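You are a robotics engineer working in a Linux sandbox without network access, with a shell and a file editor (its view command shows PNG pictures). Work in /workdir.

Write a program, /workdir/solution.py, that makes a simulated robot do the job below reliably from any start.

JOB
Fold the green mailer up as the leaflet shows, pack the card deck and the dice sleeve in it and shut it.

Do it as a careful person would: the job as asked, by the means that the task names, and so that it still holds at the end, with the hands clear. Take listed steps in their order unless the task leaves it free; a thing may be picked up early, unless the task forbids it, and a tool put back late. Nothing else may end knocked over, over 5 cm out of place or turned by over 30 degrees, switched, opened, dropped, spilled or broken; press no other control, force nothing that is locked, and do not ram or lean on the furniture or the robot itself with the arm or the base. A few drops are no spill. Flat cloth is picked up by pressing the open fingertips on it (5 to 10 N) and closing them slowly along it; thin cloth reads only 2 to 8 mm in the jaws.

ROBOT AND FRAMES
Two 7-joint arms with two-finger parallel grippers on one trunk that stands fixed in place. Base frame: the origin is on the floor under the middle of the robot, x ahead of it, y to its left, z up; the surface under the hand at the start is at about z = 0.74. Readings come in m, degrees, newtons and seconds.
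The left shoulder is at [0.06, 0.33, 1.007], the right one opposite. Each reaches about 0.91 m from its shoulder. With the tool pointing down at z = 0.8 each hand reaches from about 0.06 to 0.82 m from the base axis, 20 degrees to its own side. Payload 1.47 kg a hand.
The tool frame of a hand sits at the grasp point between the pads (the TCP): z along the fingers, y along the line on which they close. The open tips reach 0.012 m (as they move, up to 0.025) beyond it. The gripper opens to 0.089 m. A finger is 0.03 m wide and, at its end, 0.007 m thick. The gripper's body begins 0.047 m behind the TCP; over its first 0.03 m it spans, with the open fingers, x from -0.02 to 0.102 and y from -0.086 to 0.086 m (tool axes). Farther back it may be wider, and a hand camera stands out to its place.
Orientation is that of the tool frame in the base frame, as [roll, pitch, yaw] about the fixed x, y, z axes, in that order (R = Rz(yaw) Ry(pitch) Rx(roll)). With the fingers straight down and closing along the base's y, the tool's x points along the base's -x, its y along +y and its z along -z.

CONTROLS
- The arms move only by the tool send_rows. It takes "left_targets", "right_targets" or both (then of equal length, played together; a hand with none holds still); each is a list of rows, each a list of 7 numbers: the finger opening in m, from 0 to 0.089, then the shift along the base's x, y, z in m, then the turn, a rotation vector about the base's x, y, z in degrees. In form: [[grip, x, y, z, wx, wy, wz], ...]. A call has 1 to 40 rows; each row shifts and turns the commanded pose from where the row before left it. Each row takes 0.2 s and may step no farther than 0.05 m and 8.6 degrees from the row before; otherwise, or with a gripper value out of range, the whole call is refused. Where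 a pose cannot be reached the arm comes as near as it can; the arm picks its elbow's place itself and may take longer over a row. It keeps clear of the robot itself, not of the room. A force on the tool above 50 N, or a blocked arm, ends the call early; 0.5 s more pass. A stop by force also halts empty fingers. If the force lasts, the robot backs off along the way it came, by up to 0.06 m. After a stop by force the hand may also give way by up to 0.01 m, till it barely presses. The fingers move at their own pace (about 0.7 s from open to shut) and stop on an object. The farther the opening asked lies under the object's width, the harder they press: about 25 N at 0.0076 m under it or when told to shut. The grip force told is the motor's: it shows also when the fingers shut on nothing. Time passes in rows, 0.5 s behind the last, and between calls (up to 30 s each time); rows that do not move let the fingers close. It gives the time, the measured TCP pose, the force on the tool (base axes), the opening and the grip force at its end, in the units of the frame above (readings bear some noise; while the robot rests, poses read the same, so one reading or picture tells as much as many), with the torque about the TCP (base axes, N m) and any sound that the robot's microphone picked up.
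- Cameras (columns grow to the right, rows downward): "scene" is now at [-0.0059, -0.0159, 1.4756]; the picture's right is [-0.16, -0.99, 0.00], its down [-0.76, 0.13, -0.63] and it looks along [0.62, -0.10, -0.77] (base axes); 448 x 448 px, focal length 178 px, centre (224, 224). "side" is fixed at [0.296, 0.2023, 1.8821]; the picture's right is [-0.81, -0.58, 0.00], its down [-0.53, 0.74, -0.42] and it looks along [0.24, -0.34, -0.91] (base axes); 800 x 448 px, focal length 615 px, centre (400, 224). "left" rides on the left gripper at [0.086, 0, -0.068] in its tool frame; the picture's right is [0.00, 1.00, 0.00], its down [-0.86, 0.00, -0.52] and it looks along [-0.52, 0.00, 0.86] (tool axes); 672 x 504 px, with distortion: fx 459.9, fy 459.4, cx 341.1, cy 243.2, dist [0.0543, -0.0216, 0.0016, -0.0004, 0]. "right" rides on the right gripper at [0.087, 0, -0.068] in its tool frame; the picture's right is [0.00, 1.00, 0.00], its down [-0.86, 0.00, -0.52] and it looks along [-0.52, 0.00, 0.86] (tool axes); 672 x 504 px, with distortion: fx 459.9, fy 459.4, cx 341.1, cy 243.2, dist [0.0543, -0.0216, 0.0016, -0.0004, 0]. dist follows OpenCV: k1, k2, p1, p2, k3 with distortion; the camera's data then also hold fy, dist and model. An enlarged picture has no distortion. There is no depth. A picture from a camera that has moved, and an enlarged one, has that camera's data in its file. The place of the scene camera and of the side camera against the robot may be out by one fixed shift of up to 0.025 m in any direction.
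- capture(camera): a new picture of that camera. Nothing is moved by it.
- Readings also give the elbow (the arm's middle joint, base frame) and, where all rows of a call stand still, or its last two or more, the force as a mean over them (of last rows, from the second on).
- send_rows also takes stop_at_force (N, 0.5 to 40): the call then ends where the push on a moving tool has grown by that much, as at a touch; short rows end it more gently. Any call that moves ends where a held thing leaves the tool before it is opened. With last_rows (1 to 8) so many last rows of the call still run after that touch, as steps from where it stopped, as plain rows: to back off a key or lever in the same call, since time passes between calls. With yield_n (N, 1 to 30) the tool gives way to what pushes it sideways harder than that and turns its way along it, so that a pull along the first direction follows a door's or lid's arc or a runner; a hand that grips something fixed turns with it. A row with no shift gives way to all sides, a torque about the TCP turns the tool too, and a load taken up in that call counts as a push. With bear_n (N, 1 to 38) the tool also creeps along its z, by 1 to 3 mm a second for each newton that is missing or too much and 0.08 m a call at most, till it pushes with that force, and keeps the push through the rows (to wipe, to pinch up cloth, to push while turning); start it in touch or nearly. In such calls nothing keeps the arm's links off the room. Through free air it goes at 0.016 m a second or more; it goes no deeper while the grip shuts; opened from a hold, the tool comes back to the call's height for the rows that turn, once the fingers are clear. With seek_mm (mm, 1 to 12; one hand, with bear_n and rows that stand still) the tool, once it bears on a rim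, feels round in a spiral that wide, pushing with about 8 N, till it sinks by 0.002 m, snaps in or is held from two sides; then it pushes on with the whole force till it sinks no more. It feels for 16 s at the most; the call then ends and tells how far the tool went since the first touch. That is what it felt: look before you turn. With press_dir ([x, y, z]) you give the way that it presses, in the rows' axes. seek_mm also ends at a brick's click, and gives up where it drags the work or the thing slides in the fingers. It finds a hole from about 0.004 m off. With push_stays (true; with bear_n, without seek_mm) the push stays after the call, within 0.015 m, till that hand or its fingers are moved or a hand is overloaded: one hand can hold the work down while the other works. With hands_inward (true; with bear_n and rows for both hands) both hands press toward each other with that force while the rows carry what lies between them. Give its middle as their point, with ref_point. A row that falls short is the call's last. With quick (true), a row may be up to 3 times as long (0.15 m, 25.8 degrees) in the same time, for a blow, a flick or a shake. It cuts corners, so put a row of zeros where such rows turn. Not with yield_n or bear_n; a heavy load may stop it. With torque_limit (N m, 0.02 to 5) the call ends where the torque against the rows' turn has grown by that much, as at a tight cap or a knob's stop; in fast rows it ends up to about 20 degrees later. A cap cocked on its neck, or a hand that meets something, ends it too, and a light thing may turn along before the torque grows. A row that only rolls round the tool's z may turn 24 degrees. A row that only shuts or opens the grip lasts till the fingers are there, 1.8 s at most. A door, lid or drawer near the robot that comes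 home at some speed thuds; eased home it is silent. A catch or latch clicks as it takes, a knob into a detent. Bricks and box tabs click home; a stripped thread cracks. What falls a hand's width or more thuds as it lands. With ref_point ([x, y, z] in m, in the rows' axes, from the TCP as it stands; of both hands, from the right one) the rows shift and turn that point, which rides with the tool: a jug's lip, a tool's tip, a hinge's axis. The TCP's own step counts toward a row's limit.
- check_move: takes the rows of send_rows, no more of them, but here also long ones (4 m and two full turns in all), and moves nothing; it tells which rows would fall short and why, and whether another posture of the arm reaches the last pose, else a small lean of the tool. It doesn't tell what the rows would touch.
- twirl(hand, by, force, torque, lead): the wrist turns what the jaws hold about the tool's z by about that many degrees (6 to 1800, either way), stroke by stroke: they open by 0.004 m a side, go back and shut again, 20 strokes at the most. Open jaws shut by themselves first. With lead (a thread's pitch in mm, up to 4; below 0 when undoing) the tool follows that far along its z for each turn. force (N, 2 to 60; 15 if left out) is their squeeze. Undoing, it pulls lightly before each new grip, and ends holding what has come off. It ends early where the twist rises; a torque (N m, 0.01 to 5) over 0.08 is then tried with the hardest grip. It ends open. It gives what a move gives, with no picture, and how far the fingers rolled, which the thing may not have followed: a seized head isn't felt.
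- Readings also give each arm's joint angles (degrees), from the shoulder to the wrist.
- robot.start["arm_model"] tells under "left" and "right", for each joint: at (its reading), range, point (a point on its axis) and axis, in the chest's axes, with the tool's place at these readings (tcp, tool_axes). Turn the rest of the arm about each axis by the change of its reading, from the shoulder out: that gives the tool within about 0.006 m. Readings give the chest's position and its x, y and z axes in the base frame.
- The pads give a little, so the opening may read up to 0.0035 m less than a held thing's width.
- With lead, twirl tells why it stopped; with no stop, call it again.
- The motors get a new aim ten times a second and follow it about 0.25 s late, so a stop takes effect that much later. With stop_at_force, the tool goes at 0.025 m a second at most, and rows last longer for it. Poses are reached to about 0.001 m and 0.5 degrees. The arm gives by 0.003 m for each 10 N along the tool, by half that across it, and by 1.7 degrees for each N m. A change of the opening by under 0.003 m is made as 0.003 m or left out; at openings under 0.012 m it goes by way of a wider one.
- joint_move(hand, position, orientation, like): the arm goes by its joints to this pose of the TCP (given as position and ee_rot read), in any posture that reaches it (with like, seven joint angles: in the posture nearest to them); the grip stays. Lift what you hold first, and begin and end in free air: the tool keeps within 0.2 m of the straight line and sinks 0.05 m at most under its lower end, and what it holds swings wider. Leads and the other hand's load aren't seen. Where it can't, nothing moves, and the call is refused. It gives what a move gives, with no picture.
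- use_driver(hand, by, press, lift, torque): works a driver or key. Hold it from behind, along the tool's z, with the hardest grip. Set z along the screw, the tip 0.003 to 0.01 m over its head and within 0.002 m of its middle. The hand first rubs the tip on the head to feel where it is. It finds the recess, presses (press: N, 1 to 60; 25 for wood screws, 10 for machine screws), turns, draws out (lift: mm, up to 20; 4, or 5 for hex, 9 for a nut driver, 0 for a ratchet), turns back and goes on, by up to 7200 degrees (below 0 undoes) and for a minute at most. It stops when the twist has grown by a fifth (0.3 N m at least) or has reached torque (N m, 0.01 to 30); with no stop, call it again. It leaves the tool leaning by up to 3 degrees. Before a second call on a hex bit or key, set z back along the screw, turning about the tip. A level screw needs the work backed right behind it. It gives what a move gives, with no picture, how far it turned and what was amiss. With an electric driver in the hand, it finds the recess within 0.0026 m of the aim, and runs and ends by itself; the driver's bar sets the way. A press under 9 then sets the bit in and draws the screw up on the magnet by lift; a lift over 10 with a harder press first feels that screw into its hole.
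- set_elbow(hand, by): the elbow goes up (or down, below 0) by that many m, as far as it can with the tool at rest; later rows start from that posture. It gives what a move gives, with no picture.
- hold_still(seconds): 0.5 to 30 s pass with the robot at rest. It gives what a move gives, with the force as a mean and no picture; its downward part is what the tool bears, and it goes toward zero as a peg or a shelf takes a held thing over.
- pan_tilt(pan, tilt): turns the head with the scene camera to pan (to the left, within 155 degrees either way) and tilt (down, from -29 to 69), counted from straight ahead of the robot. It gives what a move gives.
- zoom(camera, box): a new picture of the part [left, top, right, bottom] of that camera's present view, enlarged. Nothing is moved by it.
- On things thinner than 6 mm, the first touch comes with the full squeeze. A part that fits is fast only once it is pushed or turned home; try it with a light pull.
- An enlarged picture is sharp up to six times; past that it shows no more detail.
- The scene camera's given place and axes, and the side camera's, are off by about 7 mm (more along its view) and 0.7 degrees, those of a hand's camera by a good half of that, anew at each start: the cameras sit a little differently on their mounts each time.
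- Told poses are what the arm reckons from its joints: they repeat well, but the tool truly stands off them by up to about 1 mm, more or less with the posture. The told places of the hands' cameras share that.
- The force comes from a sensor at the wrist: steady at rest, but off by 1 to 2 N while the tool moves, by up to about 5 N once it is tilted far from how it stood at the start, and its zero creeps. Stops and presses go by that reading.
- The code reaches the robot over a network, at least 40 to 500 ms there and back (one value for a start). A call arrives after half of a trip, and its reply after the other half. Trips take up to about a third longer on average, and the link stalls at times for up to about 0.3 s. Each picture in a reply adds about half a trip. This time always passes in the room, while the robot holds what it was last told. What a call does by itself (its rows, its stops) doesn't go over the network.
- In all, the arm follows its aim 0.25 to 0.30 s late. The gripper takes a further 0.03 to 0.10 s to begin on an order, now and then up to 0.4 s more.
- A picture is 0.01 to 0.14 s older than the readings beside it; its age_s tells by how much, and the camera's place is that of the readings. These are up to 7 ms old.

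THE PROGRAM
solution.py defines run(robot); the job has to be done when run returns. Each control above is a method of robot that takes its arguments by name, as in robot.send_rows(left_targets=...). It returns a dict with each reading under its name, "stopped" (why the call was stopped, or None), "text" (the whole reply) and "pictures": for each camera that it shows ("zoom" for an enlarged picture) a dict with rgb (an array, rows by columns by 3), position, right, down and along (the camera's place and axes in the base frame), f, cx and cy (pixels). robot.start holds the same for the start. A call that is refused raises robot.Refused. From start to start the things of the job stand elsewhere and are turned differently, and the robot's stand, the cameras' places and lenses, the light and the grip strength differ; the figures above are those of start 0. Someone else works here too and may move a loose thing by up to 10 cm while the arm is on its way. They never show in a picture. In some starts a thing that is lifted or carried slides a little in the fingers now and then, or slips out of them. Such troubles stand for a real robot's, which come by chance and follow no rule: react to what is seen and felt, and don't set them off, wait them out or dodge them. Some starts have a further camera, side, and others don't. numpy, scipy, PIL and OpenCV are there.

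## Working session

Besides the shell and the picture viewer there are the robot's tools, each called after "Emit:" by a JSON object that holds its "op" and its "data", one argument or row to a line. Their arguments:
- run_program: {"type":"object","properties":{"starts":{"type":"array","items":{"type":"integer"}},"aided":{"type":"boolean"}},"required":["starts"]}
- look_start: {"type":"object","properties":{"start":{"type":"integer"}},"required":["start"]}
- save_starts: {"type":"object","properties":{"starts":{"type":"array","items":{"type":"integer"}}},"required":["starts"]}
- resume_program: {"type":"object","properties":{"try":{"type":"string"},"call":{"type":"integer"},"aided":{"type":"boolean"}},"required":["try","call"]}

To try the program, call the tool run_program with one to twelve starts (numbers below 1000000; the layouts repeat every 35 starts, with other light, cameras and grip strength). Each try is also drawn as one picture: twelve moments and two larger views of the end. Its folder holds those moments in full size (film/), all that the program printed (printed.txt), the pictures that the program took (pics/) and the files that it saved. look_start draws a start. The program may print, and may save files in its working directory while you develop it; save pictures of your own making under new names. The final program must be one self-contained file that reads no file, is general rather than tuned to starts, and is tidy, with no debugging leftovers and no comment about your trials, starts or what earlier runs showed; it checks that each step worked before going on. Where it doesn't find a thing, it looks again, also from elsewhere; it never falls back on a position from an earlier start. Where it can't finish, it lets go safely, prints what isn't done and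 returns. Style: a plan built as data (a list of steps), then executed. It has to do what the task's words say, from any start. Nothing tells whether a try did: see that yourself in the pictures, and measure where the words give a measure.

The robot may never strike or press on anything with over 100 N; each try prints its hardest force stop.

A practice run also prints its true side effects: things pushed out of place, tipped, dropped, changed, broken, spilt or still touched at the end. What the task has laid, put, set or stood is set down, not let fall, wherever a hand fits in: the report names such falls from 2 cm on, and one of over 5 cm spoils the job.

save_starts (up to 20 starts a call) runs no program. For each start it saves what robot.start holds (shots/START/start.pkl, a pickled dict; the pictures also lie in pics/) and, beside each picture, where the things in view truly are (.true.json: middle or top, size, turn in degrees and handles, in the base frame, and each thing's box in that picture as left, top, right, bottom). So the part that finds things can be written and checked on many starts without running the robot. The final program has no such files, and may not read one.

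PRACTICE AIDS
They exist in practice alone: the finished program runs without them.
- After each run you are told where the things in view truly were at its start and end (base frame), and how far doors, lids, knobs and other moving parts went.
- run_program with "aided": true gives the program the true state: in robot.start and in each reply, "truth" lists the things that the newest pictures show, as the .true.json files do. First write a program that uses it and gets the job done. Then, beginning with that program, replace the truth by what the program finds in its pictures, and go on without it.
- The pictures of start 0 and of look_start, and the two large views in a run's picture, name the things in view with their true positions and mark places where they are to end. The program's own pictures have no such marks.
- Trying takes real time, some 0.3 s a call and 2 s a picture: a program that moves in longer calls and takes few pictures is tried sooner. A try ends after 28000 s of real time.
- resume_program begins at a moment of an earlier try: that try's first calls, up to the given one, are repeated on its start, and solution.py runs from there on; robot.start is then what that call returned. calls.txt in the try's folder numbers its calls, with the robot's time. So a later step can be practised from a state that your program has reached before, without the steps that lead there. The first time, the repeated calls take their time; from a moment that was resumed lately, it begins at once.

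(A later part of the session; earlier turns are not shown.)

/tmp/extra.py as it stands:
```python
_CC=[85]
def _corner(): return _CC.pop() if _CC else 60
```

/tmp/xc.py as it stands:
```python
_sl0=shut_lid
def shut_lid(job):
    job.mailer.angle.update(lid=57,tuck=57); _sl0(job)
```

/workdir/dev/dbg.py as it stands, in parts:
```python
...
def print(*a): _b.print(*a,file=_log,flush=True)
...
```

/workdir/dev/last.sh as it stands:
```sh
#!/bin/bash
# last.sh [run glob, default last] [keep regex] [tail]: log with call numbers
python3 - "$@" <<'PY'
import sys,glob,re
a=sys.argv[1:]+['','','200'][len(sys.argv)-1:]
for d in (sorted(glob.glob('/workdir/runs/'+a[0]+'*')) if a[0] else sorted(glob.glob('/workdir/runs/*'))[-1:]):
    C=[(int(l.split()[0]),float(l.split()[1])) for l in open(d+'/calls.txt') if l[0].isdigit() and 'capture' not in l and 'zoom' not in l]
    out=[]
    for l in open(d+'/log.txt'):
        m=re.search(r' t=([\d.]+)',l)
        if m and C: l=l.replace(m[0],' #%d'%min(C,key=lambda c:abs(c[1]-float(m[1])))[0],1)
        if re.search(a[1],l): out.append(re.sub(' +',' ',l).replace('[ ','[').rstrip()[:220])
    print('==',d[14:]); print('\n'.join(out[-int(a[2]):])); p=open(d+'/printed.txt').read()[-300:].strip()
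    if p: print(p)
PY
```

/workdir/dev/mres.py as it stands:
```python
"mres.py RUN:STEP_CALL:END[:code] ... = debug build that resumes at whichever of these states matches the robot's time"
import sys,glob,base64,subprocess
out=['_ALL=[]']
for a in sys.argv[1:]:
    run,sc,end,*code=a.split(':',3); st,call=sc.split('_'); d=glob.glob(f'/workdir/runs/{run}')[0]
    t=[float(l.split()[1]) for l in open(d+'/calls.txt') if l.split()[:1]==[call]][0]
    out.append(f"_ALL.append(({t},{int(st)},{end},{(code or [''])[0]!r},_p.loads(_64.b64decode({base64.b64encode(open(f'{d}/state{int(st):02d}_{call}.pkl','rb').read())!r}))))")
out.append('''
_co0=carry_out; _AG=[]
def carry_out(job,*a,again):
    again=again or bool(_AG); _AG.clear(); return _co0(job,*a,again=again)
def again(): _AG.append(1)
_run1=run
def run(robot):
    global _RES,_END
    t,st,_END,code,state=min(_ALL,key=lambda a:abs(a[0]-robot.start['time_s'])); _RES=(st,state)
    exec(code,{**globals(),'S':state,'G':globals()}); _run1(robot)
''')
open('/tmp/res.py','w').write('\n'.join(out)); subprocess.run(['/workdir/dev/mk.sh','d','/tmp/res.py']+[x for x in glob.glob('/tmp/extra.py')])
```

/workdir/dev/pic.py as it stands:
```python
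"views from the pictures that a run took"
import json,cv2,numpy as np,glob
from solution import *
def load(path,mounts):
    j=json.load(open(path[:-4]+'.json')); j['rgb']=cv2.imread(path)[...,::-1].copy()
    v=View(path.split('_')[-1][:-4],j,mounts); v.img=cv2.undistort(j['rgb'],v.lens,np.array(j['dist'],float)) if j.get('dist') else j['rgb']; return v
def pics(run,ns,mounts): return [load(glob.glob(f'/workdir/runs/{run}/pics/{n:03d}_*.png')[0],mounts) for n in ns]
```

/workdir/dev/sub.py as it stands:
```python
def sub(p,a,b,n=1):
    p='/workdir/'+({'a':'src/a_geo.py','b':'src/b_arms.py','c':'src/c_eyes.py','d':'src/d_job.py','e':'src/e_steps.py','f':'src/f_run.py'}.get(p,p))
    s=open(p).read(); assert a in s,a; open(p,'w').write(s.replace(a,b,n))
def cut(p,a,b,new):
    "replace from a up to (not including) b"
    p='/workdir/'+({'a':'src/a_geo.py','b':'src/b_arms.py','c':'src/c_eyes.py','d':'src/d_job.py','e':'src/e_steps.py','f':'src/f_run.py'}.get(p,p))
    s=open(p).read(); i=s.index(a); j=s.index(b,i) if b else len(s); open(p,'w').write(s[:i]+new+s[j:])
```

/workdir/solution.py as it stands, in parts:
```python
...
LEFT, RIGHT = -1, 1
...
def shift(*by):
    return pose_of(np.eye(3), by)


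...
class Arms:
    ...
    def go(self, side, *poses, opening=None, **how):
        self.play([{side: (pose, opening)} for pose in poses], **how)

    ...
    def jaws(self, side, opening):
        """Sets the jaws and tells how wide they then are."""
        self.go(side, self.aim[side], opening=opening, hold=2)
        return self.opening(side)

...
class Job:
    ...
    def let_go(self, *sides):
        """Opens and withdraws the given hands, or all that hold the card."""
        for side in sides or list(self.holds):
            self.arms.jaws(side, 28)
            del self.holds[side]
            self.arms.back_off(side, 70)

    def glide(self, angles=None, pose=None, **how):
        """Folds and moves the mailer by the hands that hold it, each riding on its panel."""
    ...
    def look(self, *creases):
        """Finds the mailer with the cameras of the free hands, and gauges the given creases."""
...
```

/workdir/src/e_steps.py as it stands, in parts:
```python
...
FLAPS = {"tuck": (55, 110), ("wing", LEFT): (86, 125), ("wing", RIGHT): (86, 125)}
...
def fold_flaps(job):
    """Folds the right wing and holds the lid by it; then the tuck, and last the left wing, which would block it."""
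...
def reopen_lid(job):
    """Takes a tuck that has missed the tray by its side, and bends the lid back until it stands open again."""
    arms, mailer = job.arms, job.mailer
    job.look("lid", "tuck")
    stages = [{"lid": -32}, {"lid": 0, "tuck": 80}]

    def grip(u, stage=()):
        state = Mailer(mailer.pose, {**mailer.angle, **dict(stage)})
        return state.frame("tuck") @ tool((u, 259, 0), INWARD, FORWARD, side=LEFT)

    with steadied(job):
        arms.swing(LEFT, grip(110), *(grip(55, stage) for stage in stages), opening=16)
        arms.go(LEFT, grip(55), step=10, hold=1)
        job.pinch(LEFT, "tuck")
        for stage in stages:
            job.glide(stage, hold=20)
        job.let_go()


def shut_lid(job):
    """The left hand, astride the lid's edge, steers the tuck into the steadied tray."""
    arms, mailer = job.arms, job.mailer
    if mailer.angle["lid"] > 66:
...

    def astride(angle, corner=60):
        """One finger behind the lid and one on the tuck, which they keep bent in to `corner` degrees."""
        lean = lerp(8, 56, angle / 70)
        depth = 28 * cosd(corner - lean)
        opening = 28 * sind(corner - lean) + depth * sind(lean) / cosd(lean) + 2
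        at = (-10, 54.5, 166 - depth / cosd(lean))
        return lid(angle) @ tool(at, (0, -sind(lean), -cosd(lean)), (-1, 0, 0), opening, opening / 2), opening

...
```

```bash
cd /workdir; dev/last.sh 076 '' 120
```

```text
== 076_start217
STEP 15 shut_lid call=519
 look shut_lid:1464 v2 q=0.99 err=0.3,-0.8,-0.5 fr=90/0 ba=89/0
swing:404<steadied<__enter__<shut_lid:1485 #524 |r e=0,0,0 F=0,0,-1 g=49.7 dbox=-0,1,0,1 INcard=1,2,10,0,0 INdice=2,-13,31,0,0 wR=104 tu=72 wL=99
steadied:1431<__enter__<shut_lid:1485 #526 |r e=0,0,0 F=0,0,-1 g=49.7 dbox=-0,1,0,1 wR=104 tu=72 wL=99
steadied:1432<__enter__<shut_lid:1485 #527 |r e=0,1,6 F=-4,0,12 g=50.8 dbox=-0,1,0,1 wR=104 tu=72 wL=99
swing<shut_lid:1486 #530 |l e=0,0,1 F=0,1,-1 g=46.1 dbox=-0,1,0,1 tu=72 wR=104 wL=99
shut_lid:1487 #531 |l e=0,0,0 F=0,1,-1 g=46.1 dbox=-0,1,0,1 tu=72 wR=104 wL=99
shut_lid:1488 #532 |l e=0,0,0 F=0,1,0 g=46.1 dbox=-0,1,0,1 tu=94 wR=104 wL=99
shut_lid:1489 #533 |l e=-1,0,0 F=0,1,-1 g=30.4 dbox=-0,1,0,1 tu=97 wR=104 wL=99
shut_lid:1490 #534 |l e=-1,0,0 F=-2,1,1 g=50.8 dbox=-0,1,0,1 tu=95 wR=103 li=70 wL=98
shut_lid:1491 #535 |l e=0,0,0 F=1,2,0 g=72.0 dbox=-0,1,0,1 wR=103 tu=72 li=68 wL=98
shut_lid:1492 #537 |l e=3,-1,5 F=1,3,6 g=73.3 dbox=1,1,0,1 li=87 wR=103 tu=57 wL=98
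steadied:1434<__exit__<shut_lid:1485 #539 |r e=0,0,0 F=0,0,-1 g=49.7 dbox=1,1,0,1 li=87 tu=57 wR=103 wL=98
steadied:1435<__exit__<shut_lid:1485 #540 |r e=0,0,0 F=0,0,0 g=49.7 dbox=1,1,0,1 li=87 tu=57 wL=98 wR=103
shut_lid:1494 #541 |l e=4,-1,5 F=0,2,0 g=72.0 dbox=1,1,0,1 li=78 tu=57 wL=98 wR=103
shut_lid:1495 #542 |l e=3,-1,4 F=0,1,0 g=72.0 dbox=-0,1,0,1 tu=58 li=55 wL=98 wR=103
 look v5 q=0.82 err=0.5,-0.9,-0.3 fr=88/91 ba=90/91 li=58/55
Could not shut the lid: a crease stands at 58 degrees
 look v7 q=0.83 err=0.6,-0.8,-0.3 fr=88/91 ba=90/91 li=57/55
STEP 15 shut_lid call=558
 look shut_lid:1463 v9 q=0.96 err=0.6,-0.8,-0.3 fr=88/91 ba=90/91 li=57/55 tu=56/58
swing:404<steadied<__enter__<reopen_lid<shut_lid:1463 #563 |r e=0,0,0 F=0,0,0 g=49.7 dbox=-1,1,0,0 wR=103 li=55 tu=58 wL=98
steadied:1431<__enter__<reopen_lid<shut_lid:1463 #565 |r e=0,0,0 F=0,0,-1 g=49.7 dbox=-1,1,0,0 wR=103 li=55 tu=58 wL=98
steadied:1432<__enter__<reopen_lid<shut_lid:1463 #566 |r e=0,1,6 F=-3,0,10 g=50.4 dbox=-1,1,0,0 wR=103 li=55 tu=58 wL=98
swing:404<reopen_lid<shut_lid:1463 #569 |l e=0,0,0 F=-2,-2,-2 g=15.7 dbox=-1,1,0,0 wR=103 wL=98 li=55 tu=58
reopen_lid<shut_lid:1463 #570 |l e=0,0,0 F=-2,-1,-3 g=15.7 dbox=-1,1,0,0 wR=103 wL=98 tu=58 li=55
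pinch:685<reopen_lid<shut_lid:1463 #571 |l e=0,0,0 F=-3,-1,-3 g=7.6 dbox=-1,1,0,0 wR=103 wL=98 tu=58 li=55
pinch:686<reopen_lid<shut_lid:1463 #572 |l e=-1,0,1 F=-3,-2,-2 g=2.0 dbox=0,1,0,0 wR=103 wL=98 tu=56 li=57
glide:709<reopen_lid<shut_lid:1463 #573 |l e=0,1,0 F=-2,1,0 g=2.0 dbox=0,-0,0,0 wL=98 tu=56 wR=103 li=-31
glide:709<reopen_lid<shut_lid:1463 #574 |l e=0,1,0 F=-2,-1,-4 g=2.0 dbox=0,1,0,0 wL=98 wR=103 tu=80
let_go:693<reopen_lid<shut_lid:1463 #575 |l e=-1,0,3 F=-5,0,2 g=27.2 dbox=0,1,0,0 wR=103 wL=100 tu=72 li=6 ba=87
let_go:695<reopen_lid<shut_lid:1463 #576 |l e=0,0,0 F=-3,-1,-3 g=28.1 dbox=0,1,0,0 wR=103 wL=77 li=6 tu=72
steadied:1434<__exit__<reopen_lid<shut_lid:1463 #577 |r e=0,0,0 F=0,0,0 g=49.7 dbox=0,1,0,0 wR=103 wL=79 li=6 tu=72
steadied:1435<__exit__<reopen_lid<shut_lid:1463 #578 |r e=0,0,0 F=0,0,0 g=49.7 dbox=0,1,0,0 wR=103 wL=79 tu=72 li=6
 look shut_lid:1464 v12 q=0.95 err=0.7,-1.0,-0.6 fr=91/91 ba=88/89 li=8/6
swing:404<steadied<__enter__<shut_lid:1485 #589 |r e=0,1,1 F=0,0,0 g=49.7 dbox=-1,1,0,1 wR=103 tu=72 li=6 wL=79
steadied:1431<__enter__<shut_lid:1485 #591 |r e=0,0,0 F=0,1,-1 g=49.7 dbox=-1,1,0,1 wR=103 li=6 tu=72 wL=79
steadied:1432<__enter__<shut_lid:1485 #592 |r e=1,1,6 F=-3,-1,12 g=50.4 dbox=-1,1,0,1 wR=103 li=6 tu=72 wL=79
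swing<shut_lid:1486 #595 |l e=0,0,0 F=0,1,-1 g=42.8 dbox=-1,1,0,1 tu=72 wR=103 li=6 wL=79
shut_lid:1487 #596 |l e=0,0,0 F=0,1,-1 g=43.2 dbox=-1,1,0,1 tu=74 wR=103 li=6 wL=79
shut_lid:1488 #597 |l e=0,0,0 F=0,1,0 g=43.2 dbox=-1,1,0,1 tu=110 wR=103 li=10 wL=79
shut_lid:1489 #598 |l e=0,0,2 F=-1,2,3 g=28.8 dbox=1,1,0,-0 tu=114 wR=103 li=12 wL=79
shut_lid:1490 #599 |l e=17,-2,27 F=14,6,28 g=71.3 dbox=-4,2,0,3 tu=114 li=23 wR=103 wL=80 rL=99 iL=82
shut_lid:1491 #600 |l e=0,0,0 F=-1,1,0 g=72.0 dbox=-10,5,0,6 INcard=1,-0,11,3,0 li=65 wR=103 tu=82 rL=97 iL=84
shut_lid:1492 #602 |l e=3,-1,5 F=2,1,6 g=73.3 dbox=-10,5,0,6 li=87 wR=103 tu=59 rL=97 iL=84
steadied:1434<__exit__<shut_lid:1485 #603 |r e=0,0,-1 F=0,0,-1 g=49.7 dbox=-10,5,0,6 li=87 wR=103 tu=59 rL=97 iL=84
steadied:1435<__exit__<shut_lid:1485 #604 |r e=0,0,0 F=0,0,-1 g=49.7 dbox=-10,5,0,6 li=87 tu=59 rL=97 wR=103 iL=84
shut_lid:1494 #605 |l e=0,0,0 F=0,1,0 g=72.0 dbox=-10,5,0,6 li=83 tu=59 rL=97 wR=103 iL=84
shut_lid:1495 #606 |l e=1,0,0 F=0,1,-1 g=71.6 dbox=-10,5,0,6 tu=60 li=55 wR=103 rL=97 iL=84
 look v15 q=0.81 err=-0.1,-0.3,-0.5 fr=88/91 ba=90/91 li=58/55
Could not shut the lid: a crease stands at 58 degrees
 look v17 q=0.83 err=0.0,-0.2,-0.5 fr=87/91 ba=90/91 li=57/55
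STEP 15 shut_lid call=622
 look shut_lid:1463 v19 q=0.97 err=0.2,-0.6,-0.5 fr=87/91 ba=90/91 li=56/55 tu=58/60
swing:404<steadied<__enter__<reopen_lid<shut_lid:1463 #627 |r e=0,0,0 F=0,0,0 g=49.7 dbox=-0,1,0,1 wR=103 li=55 tu=60 rL=97 iL=84
steadied:1431<__enter__<reopen_lid<shut_lid:1463 #629 |r e=0,0,0 F=0,0,0 g=49.7 dbox=-0,1,0,1 wR=103 li=55 tu=60 rL=97 iL=84
steadied:1432<__enter__<reopen_lid<shut_lid:1463 #630 |r e=0,1,6 F=-4,-1,10 g=50.8 dbox=-0,1,0,1 wR=103 li=55 tu=60 rL=97 iL=84
swing:404<reopen_lid<shut_lid:1463 #633 |l e=0,0,0 F=-3,-2,-3 g=16.7 dbox=-0,1,0,1 wR=103 rL=97 iL=84 li=55 tu=60
reopen_lid<shut_lid:1463 #634 |l e=0,-1,0 F=-3,-2,-3 g=16.7 dbox=-0,1,0,1 wR=103 tu=60 rL=97 iL=84 li=55
pinch:685<reopen_lid<shut_lid:1463 #635 |l e=0,-1,0 F=-2,-2,-3 g=7.2 dbox=-0,1,0,1 wR=103 tu=60 rL=97 iL=84 li=55
pinch:686<reopen_lid<shut_lid:1463 #636 |l e=-1,-1,0 F=-3,-2,-2 g=2.0 dbox=-0,1,0,1 wR=103 tu=58 rL=97 iL=84 li=56
glide:709<reopen_lid<shut_lid:1463 #637 |l e=0,1,1 F=-2,0,-1 g=2.0 dbox=1,1,0,1 tu=57 wR=103 li=-30 rL=97 iL=84
glide:709<reopen_lid<shut_lid:1463 #638 |l e=0,0,0 F=-3,-1,-4 g=2.0 dbox=1,1,0,1 wR=103 tu=79 rL=97 iL=84
let_go:693<reopen_lid<shut_lid:1463 #639 |l e=0,-1,3 F=-4,-1,2 g=27.2 dbox=1,1,0,1 wR=103 tu=72 li=6 rL=97 ba=87 iL=84
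let_go:695<reopen_lid<shut_lid:1463 #640 |l e=0,0,0 F=-3,-1,-3 g=28.1 dbox=1,1,0,1 wR=103 wL=77 rL=97 li=7 tu=72 iL=84
steadied:1434<__exit__<reopen_lid<shut_lid:1463 #641 |r e=0,0,0 F=0,0,0 g=49.7 dbox=1,1,0,1 wR=103 wL=78 rL=97 li=7 tu=72 iL=84
steadied:1435<__exit__<reopen_lid<shut_lid:1463 #642 |r e=0,0,1 F=0,1,0 g=49.7 dbox=1,1,0,1 wR=103 wL=78 rL=97 tu=72 li=7 iL=84
 look shut_lid:1464 v22 q=0.96 err=0.9,-0.3,-0.9 fr=91/91 ba=88/89 li=8/7
swing:404<steadied<__enter__<shut_lid:1485 #653 |r e=0,0,1 F=0,0,-1 g=49.7 dbox=-1,0,0,1 wR=103 tu=72 li=7 wL=78 rL=97 iL=84
steadied:1431<__enter__<shut_lid:1485 #655 |r e=0,0,0 F=0,0,0 g=49.7 dbox=-1,0,0,1 wR=103 li=7 tu=72 rL=97 wL=78 iL=84
steadied:1432<__enter__<shut_lid:1485 #656 |r e=1,1,6 F=-4,0,11 g=50.8 dbox=-1,0,0,1 wR=103 li=7 tu=72 rL=97 iL=84 wL=78
swing<shut_lid:1486 #659 |l e=0,1,1 F=0,1,-1 g=42.8 dbox=-1,0,0,1 tu=72 wR=103 li=7 wL=78 rL=97 iL=84
shut_lid:1487 #660 |l e=0,1,1 F=0,1,-1 g=42.8 dbox=-1,0,0,1 tu=73 wR=103 li=7 wL=78 rL=97 iL=84
shut_lid:1488 #661 |l e=0,0,0 F=0,2,0 g=42.8 dbox=-1,0,0,1 tu=110 wR=103 li=10 wL=78 rL=97 iL=84
shut_lid:1489 #662 |l e=0,0,1 F=-2,2,2 g=28.8 dbox=1,1,0,-0 tu=114 wR=103 li=12 wL=78 rL=97 iL=84
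shut_lid:1490 #663 |l e=16,0,25 F=15,5,28 g=72.4 dbox=-5,2,0,3 tu=114 li=23 wR=103 wL=78 rL=99 iL=82
shut_lid:1491 #664 |l e=15,2,20 F=12,6,23 g=85.7 dbox=-14,4,0,7 tu=114 li=22 wR=103 wL=79 rL=98 iL=82
shut_lid:1492 #665 |l e=19,1,47 F=-3,3,7 g=82.1 dbox=-14,2,0,5 INdice=2,-13,31,3,0 tu=114 li=21 wR=103 wL=80 rL=98 iL=83 !! stopped in row 9 (left hand): the force on the tool passed its limit at 53 N (the readings are f
Could not shut the lid: stopped in row 9 (left hand): the force on the tool passed its limit at 53 N (the readings are from after the stop); the commanded pose is now the measured one
relieve<stand_clear:779 #666 |l e=1,0,1 F=-2,3,9 g=80.8 dbox=-13,2,0,5 tu=114 li=22 wR=103 wL=80 rL=98 iL=83
stand_clear:781 #667 |l e=1,0,1 F=0,1,-1 g=88.7 dbox=-9,2,0,3 tu=72 wR=103 li=18 wL=87 rL=97 iL=83
stand_clear:782 #668 |l e=-1,1,-5 F=0,1,-1 g=88.7 dbox=-9,2,0,3 tu=72 wR=103 li=7 wL=87 rL=97 iL=83
relieve<stand_clear:779 #669 |r e=1,0,5 F=0,0,0 g=49.7 dbox=-9,2,0,3 tu=72 wR=103 li=7 wL=87 rL=97 iL=83
stand_clear:782 #670 |r e=0,0,6 F=0,1,0 g=49.7 dbox=-9,2,0,3 tu=72 wR=103 li=7 wL=87 rL=97 iL=83
 look v25 q=0.91 err=0.4,-0.2,-0.6 fr=91/91 ba=90/91 li=7/7
STEP 15 shut_lid call=679
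swing:404<steadied<__enter__<shut_lid:1485 #682 |r e=0,0,0 F=0,0,0 g=49.7 dbox=-0,0,0,1 wR=103 tu=72 li=7 wL=87 rL=97 iL=83
steadied:1431<__enter__<shut_lid:1485 #684 |r e=-1,0,0 F=0,1,0 g=49.7 dbox=-0,0,0,1 wR=103 li=7 tu=72 wL=87 rL=97 iL=83
steadied:1432<__enter__<shut_lid:1485 #685 |r e=1,1,6 F=-5,0,12 g=50.8 dbox=-0,0,0,1 wR=103 li=7 tu=72 wL=87 rL=97 iL=83
swing<shut_lid:1486 #688 |l e=0,-1,0 F=0,1,-1 g=43.2 dbox=-0,0,0,1 wR=103 tu=72 li=7 wL=87 rL=97 iL=83
shut_lid:1487 #689 |l e=0,0,1 F=0,1,-1 g=43.2 dbox=-0,0,0,1 tu=72 wR=103 li=7 wL=87 rL=97 iL=83
shut_lid:1488 #690 |l e=0,0,0 F=-1,1,1 g=43.6 dbox=-0,0,0,1 tu=110 wR=103 li=11 wL=87 rL=97 iL=83
shut_lid:1489 #691 |l e=0,0,3 F=-2,2,5 g=27.5 dbox=-0,0,0,1 tu=114 wR=103 li=12 wL=87 ba=87 rL=97 iL=83
shut_lid:1490 #692 |l e=-1,-1,0 F=-2,0,2 g=43.9 dbox=2,1,0,1 INdice=4,-16,31,3,0 tu=114 li=73 wR=103 rL=97
shut_lid:1491 #693 |l e=0,0,0 F=0,1,1 g=72.0 dbox=2,1,0,1 tu=104 wR=103 li=70 rL=97 iL=83
shut_lid:1492 #695 |l e=2,-1,3 F=0,1,4 g=72.7 dbox=2,1,0,1 wR=103 rL=97 iL=83
steadied:1434<__exit__<shut_lid:1485 #697 |r e=0,0,0 F=0,1,0 g=49.7 dbox=2,1,0,1 wR=103 rL=97 iL=83
steadied:1435<__exit__<shut_lid:1485 #698 |r e=0,0,1 F=0,1,-1 g=49.7 dbox=2,1,0,1 rL=97 iL=83 wR=103
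shut_lid:1494 #699 |l e=2,0,3 F=0,1,-1 g=72.0 dbox=2,1,0,1 rL=97 iL=83 wR=103
shut_lid:1495 #700 |l e=2,0,2 F=0,1,-1 g=72.0 dbox=2,1,0,1 rL=97 wR=103 iL=83
 look v28 q=0.98 err=0.2,-1.2,-0.9 fr=90/89 ba=90/91 li=91/91
STEP 16 press_lid call=708
 look v30 q=0.98 err=0.2,-1.3,-0.9 fr=90/89 ba=90/91 li=91/91
The mailer is folded, packed and shut.
```

View /workdir/runs/076_start217/film.png

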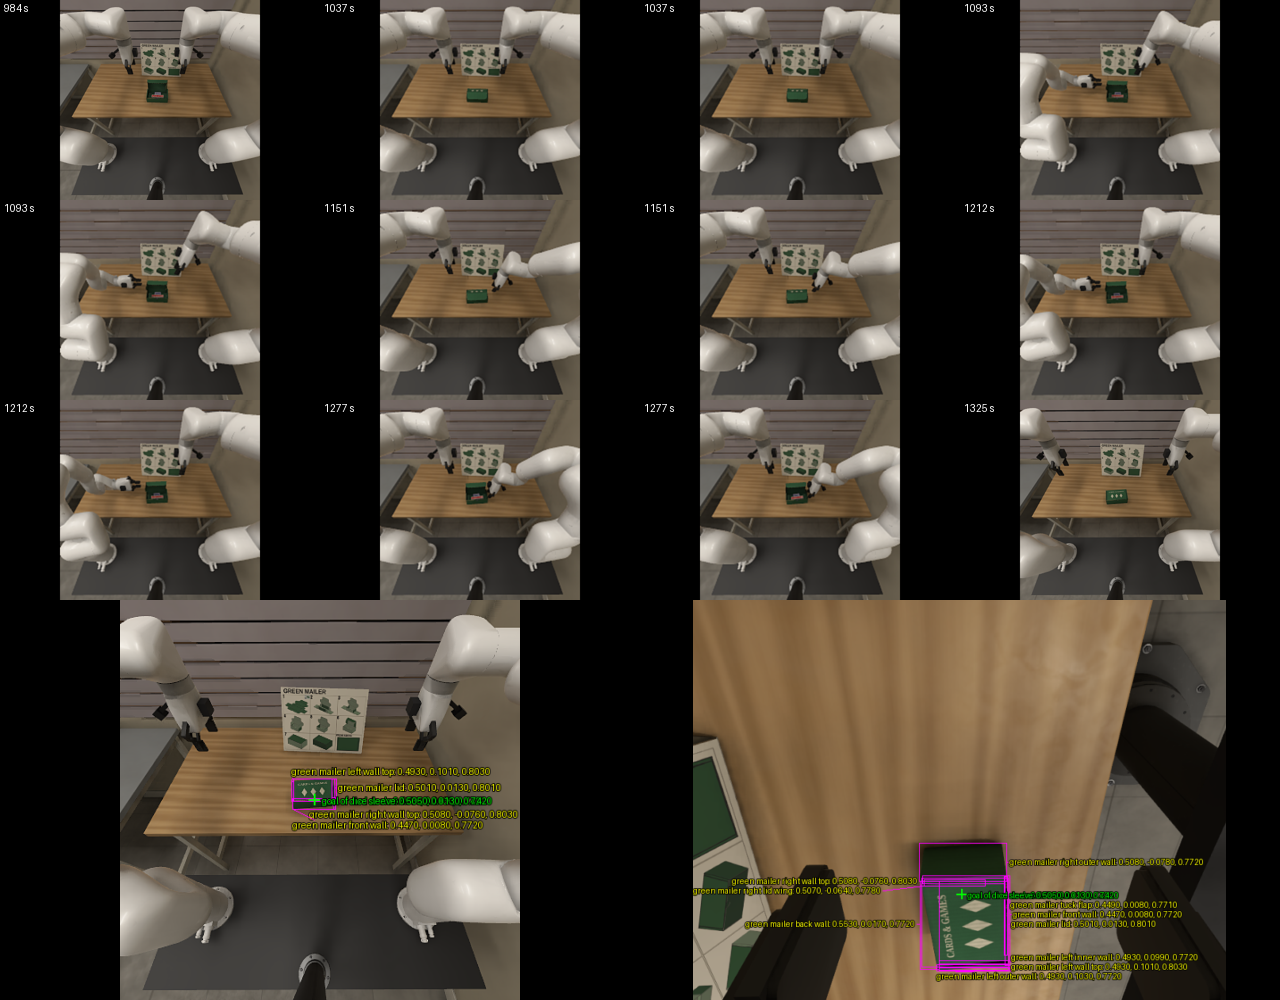

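```bash
cd /workdir; dev/py <<'E'
from sub import *
sub('e','''            job.glide(stage, hold=20)
        job.let_go()
''','''            job.glide(stage, hold=20)
        arms.jaws(LEFT, 14)
        del job.holds[LEFT]
        arms.go(LEFT, grip(55) @ shift(-50, 0, 0), grip(125) @ shift(-50, 0, 0), step=15)   # round the wing
    job.look("lid", *FLAPS)
    fold_flaps(job)
''')
E
sed -n '/^def reopen_lid/,/^def shut_lid/p' src/e_steps.py
dev/mk.sh d /tmp/xc.py; PAN=1 python3 dev/dry.py 330 474,-71,-90 520,300,20 520,-300,20 | grep -E 'reopen|!!|not' | cut -c1-200
python3 dev/mres.py '074_start217:15_519:17'; sed -i 's/corner=60)/corner=_corner())/' solution.py
```

```text
def reopen_lid(job):
    """Takes a tuck that has missed the tray by its side, and bends the lid back until it stands open again."""
    arms, mailer = job.arms, job.mailer
    job.look("lid", "tuck")
    stages = [{"lid": -32}, {"lid": 0, "tuck": 80}]

    def grip(u, stage=()):
        state = Mailer(mailer.pose, {**mailer.angle, **dict(stage)})
        return state.frame("tuck") @ tool((u, 259, 0), INWARD, FORWARD, side=LEFT)

    with steadied(job):
        arms.swing(LEFT, grip(110), *(grip(55, stage) for stage in stages), opening=16)
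        arms.go(LEFT, grip(55), step=10, hold=1)
        job.pinch(LEFT, "tuck")
        for stage in stages:
            job.glide(stage, hold=20)
        arms.jaws(LEFT, 14)
        del job.holds[LEFT]
        arms.go(LEFT, grip(55) @ shift(-50, 0, 0), grip(125) @ shift(-50, 0, 0), step=15)   # round the wing
    job.look("lid", *FLAPS)
    fold_flaps(job)


def shut_lid(job):
```

Emit:
{"op": "resume_program", "data": {
  "try": "074_start217",
  "call": 519,
  "aided": true
}}

```text
start 217: the program ran to its end; ended at 1165 s after 101 calls; force stops 0; side effects: none; picture: runs/077_start217/film.png
truly, at the start (base frame, m): green mailer middle [0.58, 0.007, 0.741], turned -33.0 degrees; card deck middle [0.424, 0.299, 0.749], turned -15.0 degrees; green mailer inside top [0.583, 0.01, 0.742], turned -33.0 degrees; dice sleeve middle [0.576, -0.261, 0.751], turned -136.0 degrees; green mailer left inner wall middle [0.423, 0.109, 0.741], turned to 0.0 degrees (shut 90.0, open 0.0); green mailer left wall top middle [0.45, 0.091, 0.741], turned to 0.0 degrees (shut 90.0, open 0.0); green mailer left back ear middle [0.532, 0.137, 0.741], turned to 0.0 degrees (shut 90.0, open 0.0); green mailer left outer wall middle [0.478, 0.073, 0.741], turned to -0.0 degrees (shut 90.0, open 0.0); green mailer front wall middle [0.535, -0.064, 0.741], turned to 0.0 degrees (shut 90.0, open 0.0); green mailer left lid wing middle [0.584, 0.206, 0.741], turned to 0.0 degrees (shut 90.0, open 0.0); green mailer left front ear middle [0.441, -0.002, 0.741], turned to -0.0 degrees (shut 90.0, open 0.0); green mailer right front ear middle [0.629, -0.124, 0.741], turned to -0.0 degrees (shut 90.0, open 0.0); green mailer back wall middle [0.626, 0.078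, 0.741], turned to -0.0 degrees (shut 90.0, open 0.0); green mailer lid middle [0.672, 0.147, 0.741], turned to -0.0 degrees (shut 90.0, open 0.0); green mailer right outer wall middle [0.683, -0.06, 0.741], turned to -0.0 degrees (shut 90.0, open 0.0); green mailer tuck flap middle [0.715, 0.215, 0.741], turned to -0.0 degrees (shut 90.0, open 0.0)
truly, at the end (base frame, m): green mailer middle [0.517, 0.006, 0.741], turned -93.0 degrees; card deck middle [0.519, 0.005, 0.751], turned -93.0 degrees; green mailer inside top [0.521, 0.006, 0.742], turned -93.0 degrees; dice sleeve middle [0.504, 0.005, 0.772], turned -93.0 degrees; green mailer left wall top middle [0.522, 0.094, 0.803], turned to 88.5 degrees (shut 90.0, open 0.0); green mailer right wall top middle [0.512, -0.083, 0.803], turned to 87.9 degrees (shut 90.0, open 0.0); green mailer left outer wall middle [0.522, 0.097, 0.772], turned to 89.6 degrees (shut 90.0, open 0.0); green mailer right outer wall middle [0.512, -0.085, 0.772], turned to 89.6 degrees (shut 90.0, open 0.0); green mailer left inner wall middle [0.521, 0.092, 0.773], turned to 91.3 degrees (shut 90.0, open 0.0); green mailer left lid wing middle [0.521, 0.085, 0.778], turned to 98.4 degrees (shut 90.0, open 0.0); green mailer right inner wall middle [0.512, -0.08, 0.773], turned to 92.0 degrees (shut 90.0, open 0.0); green mailer right lid wing middle [0.513, -0.071, 0.778], turned to 103.1 degrees (shut 90.0, open 0.0); green mailer lid middle [0.517, 0.006, 0.801], turned to 91.1 degrees (shut 90.0, open 0.0); green mailer front wall middle [0.463, 0.009, 0.772], turned to 89.2 degrees (shut 90.0, open 0.0); green mailer tuck flap middle [0.465, 0.009, 0.771], turned to 88.5 degrees (shut 90.0, open 0.0); green mailer back wall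 middle [0.57, 0.003, 0.772], turned to 91.2 degrees (shut 90.0, open 0.0)
truly, parts that move: green mailer left inner wall turns from 90 (shut) to 0 (open) degrees: 0 at the start, 0 to 91.5 on the way, 91.3 at the end; green mailer left wall top turns from 90 (shut) to 0 (open) degrees: 0 at the start, 0 to 88.6 on the way, 88.5 at the end; green mailer left back ear turns from 90 (shut) to 0 (open) degrees: 0 at the start, 0 to 0 on the way, 0 at the end; green mailer left outer wall turns from 90 (shut) to 0 (open) degrees: -0 at the start, -0 to 89.6 on the way, 89.6 at the end; green mailer front wall turns from 90 (shut) to 0 (open) degrees: 0 at the start, 0 to 91.3 on the way, 89.2 at the end; green mailer left lid wing turns from 90 (shut) to 0 (open) degrees: 0 at the start, 0 to 98.6 on the way, 98.4 at the end; green mailer left front ear turns from 90 (shut) to 0 (open) degrees: -0 at the start, -0 to 89.5 on the way, 89.5 at the end; green mailer right front ear turns from 90 (shut) to 0 (open) degrees: -0 at the start, -0 to 90 on the way, 89.7 at the end
```

```bash
cd /workdir; dev/last.sh 077 '' 120 | sed -n '14,70p' | cut -c1-150
```

```text
steadied:1434<__exit__<shut_lid:1489 #538 |r e=0,0,1 F=0,0,-1 g=49.7 dbox=-0,1,0,1 li=87 tu=57 wR=103 wL=98
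steadied:1435<__exit__<shut_lid:1489 #539 |r e=0,1,0 F=0,0,0 g=49.7 dbox=-0,1,0,1 li=87 tu=57 wL=98 wR=103
shut_lid:1498 #540 |l e=0,0,0 F=0,2,0 g=72.0 dbox=-0,1,0,1 li=84 tu=57 wL=98 wR=103
shut_lid:1499 #541 |l e=0,0,0 F=0,1,-1 g=71.6 dbox=-1,1,0,1 tu=58 li=55 wL=98 wR=103
 look v5 q=0.83 err=0.6,-1.1,-0.3 fr=88/91 ba=90/91 li=58/55
Could not shut the lid: a crease stands at 58 degrees
 look v7 q=0.83 err=0.8,-0.8,-0.3 fr=88/91 ba=90/91 li=57/55
STEP 15 shut_lid call=557
 look shut_lid:1467 v9 q=0.96 err=0.6,-0.8,-0.3 fr=88/91 ba=90/91 li=57/55 tu=56/58
swing:404<steadied<__enter__<reopen_lid<shut_lid:1467 #562 |r e=0,0,0 F=1,0,0 g=49.7 dbox=-1,1,0,0 wR=103 li=55 tu=58 wL=98
steadied:1431<__enter__<reopen_lid<shut_lid:1467 #564 |r e=0,0,0 F=0,0,0 g=49.7 dbox=-1,1,0,0 wR=103 li=55 tu=58 wL=98
steadied:1432<__enter__<reopen_lid<shut_lid:1467 #565 |r e=0,1,6 F=-4,-1,11 g=50.8 dbox=-1,1,0,0 wR=103 li=55 tu=58 wL=98
swing:404<reopen_lid<shut_lid:1467 #568 |l e=0,0,0 F=-3,-2,-3 g=15.7 dbox=0,1,0,0 wR=103 wL=98 li=55 tu=58
reopen_lid<shut_lid:1467 #569 |l e=0,0,0 F=-2,-1,-2 g=15.7 dbox=0,1,0,0 wR=103 wL=98 tu=58 li=55
pinch:685<reopen_lid<shut_lid:1467 #570 |l e=0,0,0 F=-3,-2,-2 g=7.2 dbox=0,1,0,0 wR=103 wL=98 tu=58 li=55
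pinch:686<reopen_lid<shut_lid:1467 #571 |l e=0,0,1 F=-4,-2,-2 g=2.0 dbox=0,1,0,0 wR=103 wL=98 tu=56 li=57
glide:709<reopen_lid<shut_lid:1467 #572 |l e=0,1,1 F=-2,1,-1 g=2.0 dbox=1,-0,0,0 wL=98 tu=55 wR=103 li=-30
glide:709<reopen_lid<shut_lid:1467 #573 |l e=0,0,1 F=-2,-1,-4 g=2.0 dbox=1,1,0,0 wL=98 wR=103 tu=78
reopen_lid<shut_lid:1467 #574 |l e=0,0,1 F=-3,-1,-3 g=14.0 dbox=1,1,0,0 wL=98 wR=103 tu=72
reopen_lid<shut_lid:1467 #575 |l e=0,0,1 F=-3,-2,-3 g=14.0 dbox=1,1,0,0 wR=103 wL=98 tu=72
steadied:1434<__exit__<reopen_lid<shut_lid:1467 #577 |r e=0,0,0 F=0,0,-1 g=49.7 dbox=1,1,0,0 wR=103 wL=98 tu=72
steadied:1435<__exit__<reopen_lid<shut_lid:1467 #578 |r e=0,0,1 F=0,0,-1 g=49.7 dbox=1,1,0,0 wR=103 wL=98 tu=72
 look shut_lid:1467 v12 q=0.95 err=0.7,-1.1,-1.0 fr=91/91 ba=89/90 li=3/2 tu=76/72 wL=98/98 wR=102/103
swing:404<steadied<__enter__<shut_lid:1489 #589 |r e=0,0,0 F=0,0,0 g=49.7 dbox=-1,1,0,1 wR=103 tu=72 wL=98
steadied:1431<__enter__<shut_lid:1489 #591 |r e=0,0,0 F=0,0,0 g=49.7 dbox=-1,1,0,1 wR=103 tu=72 wL=98
steadied:1432<__enter__<shut_lid:1489 #592 |r e=1,1,6 F=-3,-1,11 g=50.4 dbox=-1,1,0,1 wR=103 tu=72 wL=98
swing<shut_lid:1490 #595 |l e=0,0,0 F=0,1,-1 g=43.2 dbox=-1,1,0,1 tu=72 wR=103 wL=98
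shut_lid:1491 #596 |l e=0,0,0 F=0,1,-1 g=43.2 dbox=-1,1,0,1 tu=73 wR=103 wL=98
shut_lid:1492 #597 |l e=0,0,0 F=-1,1,1 g=43.2 dbox=-1,1,0,1 tu=111 wR=103 li=6 wL=98
shut_lid:1493 #598 |l e=0,0,2 F=-2,2,4 g=28.4 dbox=1,1,0,-0 tu=114 wR=103 li=7 wL=98
shut_lid:1494 #599 |l e=-1,-1,0 F=-1,1,1 g=45.2 dbox=1,1,0,-0 tu=114 li=73 wR=103 wL=98
shut_lid:1495 #600 |l e=0,0,0 F=1,1,0 g=72.0 dbox=1,1,0,-0 tu=104 wR=103 li=69 wL=98
shut_lid:1496 #602 |l e=2,-1,3 F=1,2,4 g=72.7 dbox=1,1,0,-0 wR=103 wL=98
steadied:1434<__exit__<shut_lid:1489 #603 |r e=0,0,0 F=0,0,0 g=49.7 dbox=1,1,0,-0 wR=103 wL=98
steadied:1435<__exit__<shut_lid:1489 #604 |r e=0,0,1 F=0,0,0 g=49.7 dbox=1,1,0,-0 wL=98 wR=103
shut_lid:1498 #605 |l e=1,0,0 F=0,1,-1 g=72.0 dbox=1,1,0,-0 wL=98 wR=103
shut_lid:1499 #606 |l e=0,0,0 F=0,1,-1 g=72.0 dbox=1,1,0,-0 wL=98 wR=103
 look v15 q=0.97 err=0.4,-0.4,-0.6 fr=90/89 ba=90/91 li=93/91
STEP 16 press_lid call=614
 look v17 q=0.97 err=0.4,-0.6,-0.6 fr=90/89 ba=90/91 li=91/91
The mailer is folded, packed and shut.
```

```bash
cd /workdir; rm /tmp/extra.py; sed -n '125,165p' runs/074_start212/calls.txt | cut -c1-260; cat runs/074_start212/printed.txt; ls runs/074_start212; cat /tmp/c217.py
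```

```text
125 286.0 s send_rows
126 290.7 s joint_move
127 292.9 s send_rows
128 293.1 s capture
129 294.7 s send_rows
130 297.0 s joint_move
131 297.2 s capture
132 300.3 s send_rows
133 302.4 s joint_move
134 304.9 s send_rows
135 305.1 s capture
136 307.4 s send_rows
137 309.0 s send_rows
138 310.6 s send_rows
139 312.1 s send_rows
140 313.1 s send_rows
141 313.4 s capture
142 316.8 s joint_move
143 318.5 s send_rows
144 320.8 s send_rows
145 322.6 s send_rows
146 324.5 s send_rows
147 326.3 s send_rows
148 327.8 s send_rows
149 329.4 s send_rows
150 330.9 s send_rows
151 332.3 s send_rows
152 333.8 s send_rows
153 336.0 s send_rows
154 337.2 s send_rows
155 338.7 s send_rows
156 340.2 s send_rows
157 342.2 s send_rows
158 344.8 s joint_move
159 346.6 s send_rows
160 348.9 s joint_move
161 351.0 s joint_move
162 353.9 s send_rows
163 354.2 s capture
164 356.5 s joint_move
165 358.5 s send_rows
Could not fold up the back wall: the right hand shut to 4.8 mm and missed its hold
Could not fold up the back wall: the mailer is not to be found
Could not fold up the back wall: the mailer is not to be found
Could not fold up the back wall: the mailer is not to be found
Could not fold up the back wall: the mailer is not to be found
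Could not fold up the back wall: the mailer is not to be found
Not done: fold up the back wall; fold in the right ears; fold in the left ears; roll in the right side wall; roll in the left side wall; pack the card deck; pack the dice sleeve; fold the wings and the tuck; keep the dice sleeve clear of the wings; shut the lid; press the lid home
calls.txt
film
film.png
pics
printed.txt
solution.py
from pic import *
import pickle,glob
np.set_printoptions(precision=1,suppress=True,linewidth=200)
R='074_start217'; M={}; m=Mailer(on_table(420,0,-90))
V=pics(R,(107,111),M); print(locate_mailer(m,V,around(m.pose,130,10)))
V=pics(R,(115,117,120,123,126,128),M); print(fit(m,V,learn=True),m.pose[:2,3])
def show(n): print(n,m.pose[:2,3],round(yaw_of(m.pose),1),{k:round(float(v),1) for k,v in m.angle.items() if k in('lid','tuck','back','front') or k[0]=='wing'})
S=pickle.load(open('runs/067_start30/state15_527.pkl','rb')); t=S['things']['mailer']
m.pose=HOME; m.angle=dict(t['angle']); m.locked={-1,1}
V=pics(R,(569,573),M); print(locate_mailer(m,V,around(m.pose,130,10),list(FLAPS)),[round(agreement(m,v),2) for v in V],end=' '); show('flaps')
t.update(pose=m.pose,angle=dict(m.angle)); S['eyes']['mounts']=M; S['aim']=None; S['holds']={}; S['grip']={-1:89,1:89}; S['call']=519; S['A']={}; S['T']={}
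pickle.dump(S,open('runs/074_start217/state15_519.pkl','wb'))
V=pics(R,(577,),M); print(fit(m,V,['lid','tuck','back']),end=' '); show(577)
m.angle.update(lid=90,tuck=90)
V=pics(R,(599,603),M); print(locate_mailer(m,V,around(m.pose,130,10),['lid']),end=' '); show('after')
V=pics(R,(609,611),M); print(locate_mailer(m,V,around(m.pose,130,10),['lid','tuck']),end=' '); show('retry')
t.update(pose=m.pose,angle=dict(m.angle)); S['call']=556; pickle.dump(S,open('runs/074_start217/state15_556.pkl','wb'))
```

```bash
cd /workdir; cat > solution.py <<'E'
def run(robot):
    s=robot.start
    for k in ('left_position','left_ee_rot','left_force','left_opening','right_position','right_ee_rot','right_force','right_opening'): print(k,s[k])
    seen=set()
    for c in ('right','left','scene','side'):
        try: r=robot.capture(camera=c)
        except Exception as e: print(e); continue
        for t in r.get('truth',[]):
            if t['name'] not in seen and 'mailer' in t['name']:
                seen.add(t['name']); print(t['name'][13:],t.get('centre'),t.get('yaw'),t.get('tilt'),t.get('now'))
E
```

```text
(no output)
```

Emit:
{"op": "resume_program", "data": {
  "try": "074_start212",
  "call": 150,
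  "aided": true
}}

```text
start 212: the program ran to its end; ended at 331 s after 4 calls; force stops 0; side effects: mo box front is still touched; mo box right back ear is still touched; picture: runs/078_start212/film.png
truly, at the start (base frame, m): green mailer middle [0.598, -0.132, 0.741], turned -119.0 degrees; card deck middle [0.743, 0.091, 0.751], turned 124.0 degrees; green mailer inside top [0.601, -0.134, 0.742], turned -119.0 degrees; dice sleeve middle [0.735, -0.438, 0.751], turned -151.0 degrees
truly, at the end (base frame, m): green mailer middle [0.53, 0.011, 0.751], turned -89.0 degrees; card deck middle [0.531, 0.41, 0.749], turned 124.0 degrees; green mailer inside top [0.534, 0.011, 0.753], turned -89.0 degrees; dice sleeve middle [0.735, -0.438, 0.751], turned -151.0 degrees; green mailer right back ear middle [0.614, -0.092, 0.778], turned to 46.4 degrees (shut 90.0, open 0.0); green mailer left front ear middle [0.473, 0.121, 0.772], turned to -1.2 degrees (shut 90.0, open 0.0); green mailer front wall middle [0.476, 0.009, 0.773], turned to 97.3 degrees (shut 90.0, open 0.0); green mailer right lid wing middle [0.7, -0.091, 0.766], turned to 0.6 degrees (shut 90.0, open 0.0); green mailer right outer wall middle [0.533, -0.111, 0.751], turned to -0.0 degrees (shut 90.0, open 0.0); green mailer right wall top middle [0.534, -0.145, 0.751], turned to 0.3 degrees (shut 90.0, open 0.0); green mailer left outer wall middle [0.527, 0.133, 0.751], turned to 0.5 degrees (shut 90.0, open 0.0); green mailer right inner wall middle [0.534, -0.177, 0.752], turned to 0.1 degrees (shut 90.0, open 0.0); green mailer left wall top middle [0.526, 0.166, 0.751], turned to 1.1 degrees (shut 90.0, open 0.0); green mailer back wall middle [0.614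, 0.013, 0.761], turned to -6.4 degrees (shut 90.0, open 0.0); green mailer right front ear middle [0.478, -0.102, 0.772], turned to -1.2 degrees (shut 90.0, open 0.0); green mailer left inner wall middle [0.525, 0.199, 0.753], turned to 0.9 degrees (shut 90.0, open 0.0)
truly, parts that move: green mailer right inner wall turns from 90 (shut) to 0 (open) degrees: 0 at the start, 0 to 0.1 on the way, 0.1 at the end; green mailer right wall top turns from 90 (shut) to 0 (open) degrees: 0 at the start, 0 to 0.3 on the way, 0.3 at the end; green mailer right outer wall turns from 90 (shut) to 0 (open) degrees: -0 at the start, -0 to 0.6 on the way, -0 at the end; green mailer right back ear turns from 90 (shut) to 0 (open) degrees: 0 at the start, 0 to 60.7 on the way, 46.4 at the end; green mailer right front ear turns from 90 (shut) to 0 (open) degrees: -0 at the start, -10.3 to -0 on the way, -1.2 at the end; green mailer right lid wing turns from 90 (shut) to 0 (open) degrees: 0 at the start, 0 to 0.8 on the way, 0.6 at the end; green mailer back wall turns from 90 (shut) to 0 (open) degrees: 0 at the start, -6.4 to 0.8 on the way, -6.4 at the end; green mailer front wall turns from 90 (shut) to 0 (open) degrees: -0 at the start, -0 to 146 on the way, 97.3 at the end
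left_position [0.4735, 0.0682, 0.811]
left_ee_rot [177.9, 23.5, 90.1]
left_force [-1.5, 6.8, -0.3]
left_opening 0.002
right_position [0.6175, -0.1158, 0.8014]
right_ee_rot [-128.2, 15.9, 19.6]
right_force [0.7, -6.3, 0.1]
right_opening 0.0041
 [0.53, 0.011, 0.751] -89.0 9 None
inside None -89.0 None None
right back ear [0.614, -0.092, 0.778] None None 46.5
left front ear [0.473, 0.121, 0.772] None None -1.2
front wall [0.476, 0.009, 0.773] None None 97.2
right lid wing [0.7, -0.091, 0.766] None None 0.6
right outer wall [0.533, -0.111, 0.751] None None -0.0
right wall top [0.534, -0.145, 0.751] None None 0.3
left outer wall [0.527, 0.133, 0.751] None None 0.5
right inner wall [0.534, -0.177, 0.751] None None 0.1
left wall top [0.526, 0.166, 0.751] None None 1.1
back wall [0.614, 0.013, 0.761] None None -6.3
right front ear [0.478, -0.103, 0.772] None None -1.2
left inner wall [0.525, 0.199, 0.753] None None 0.9
```

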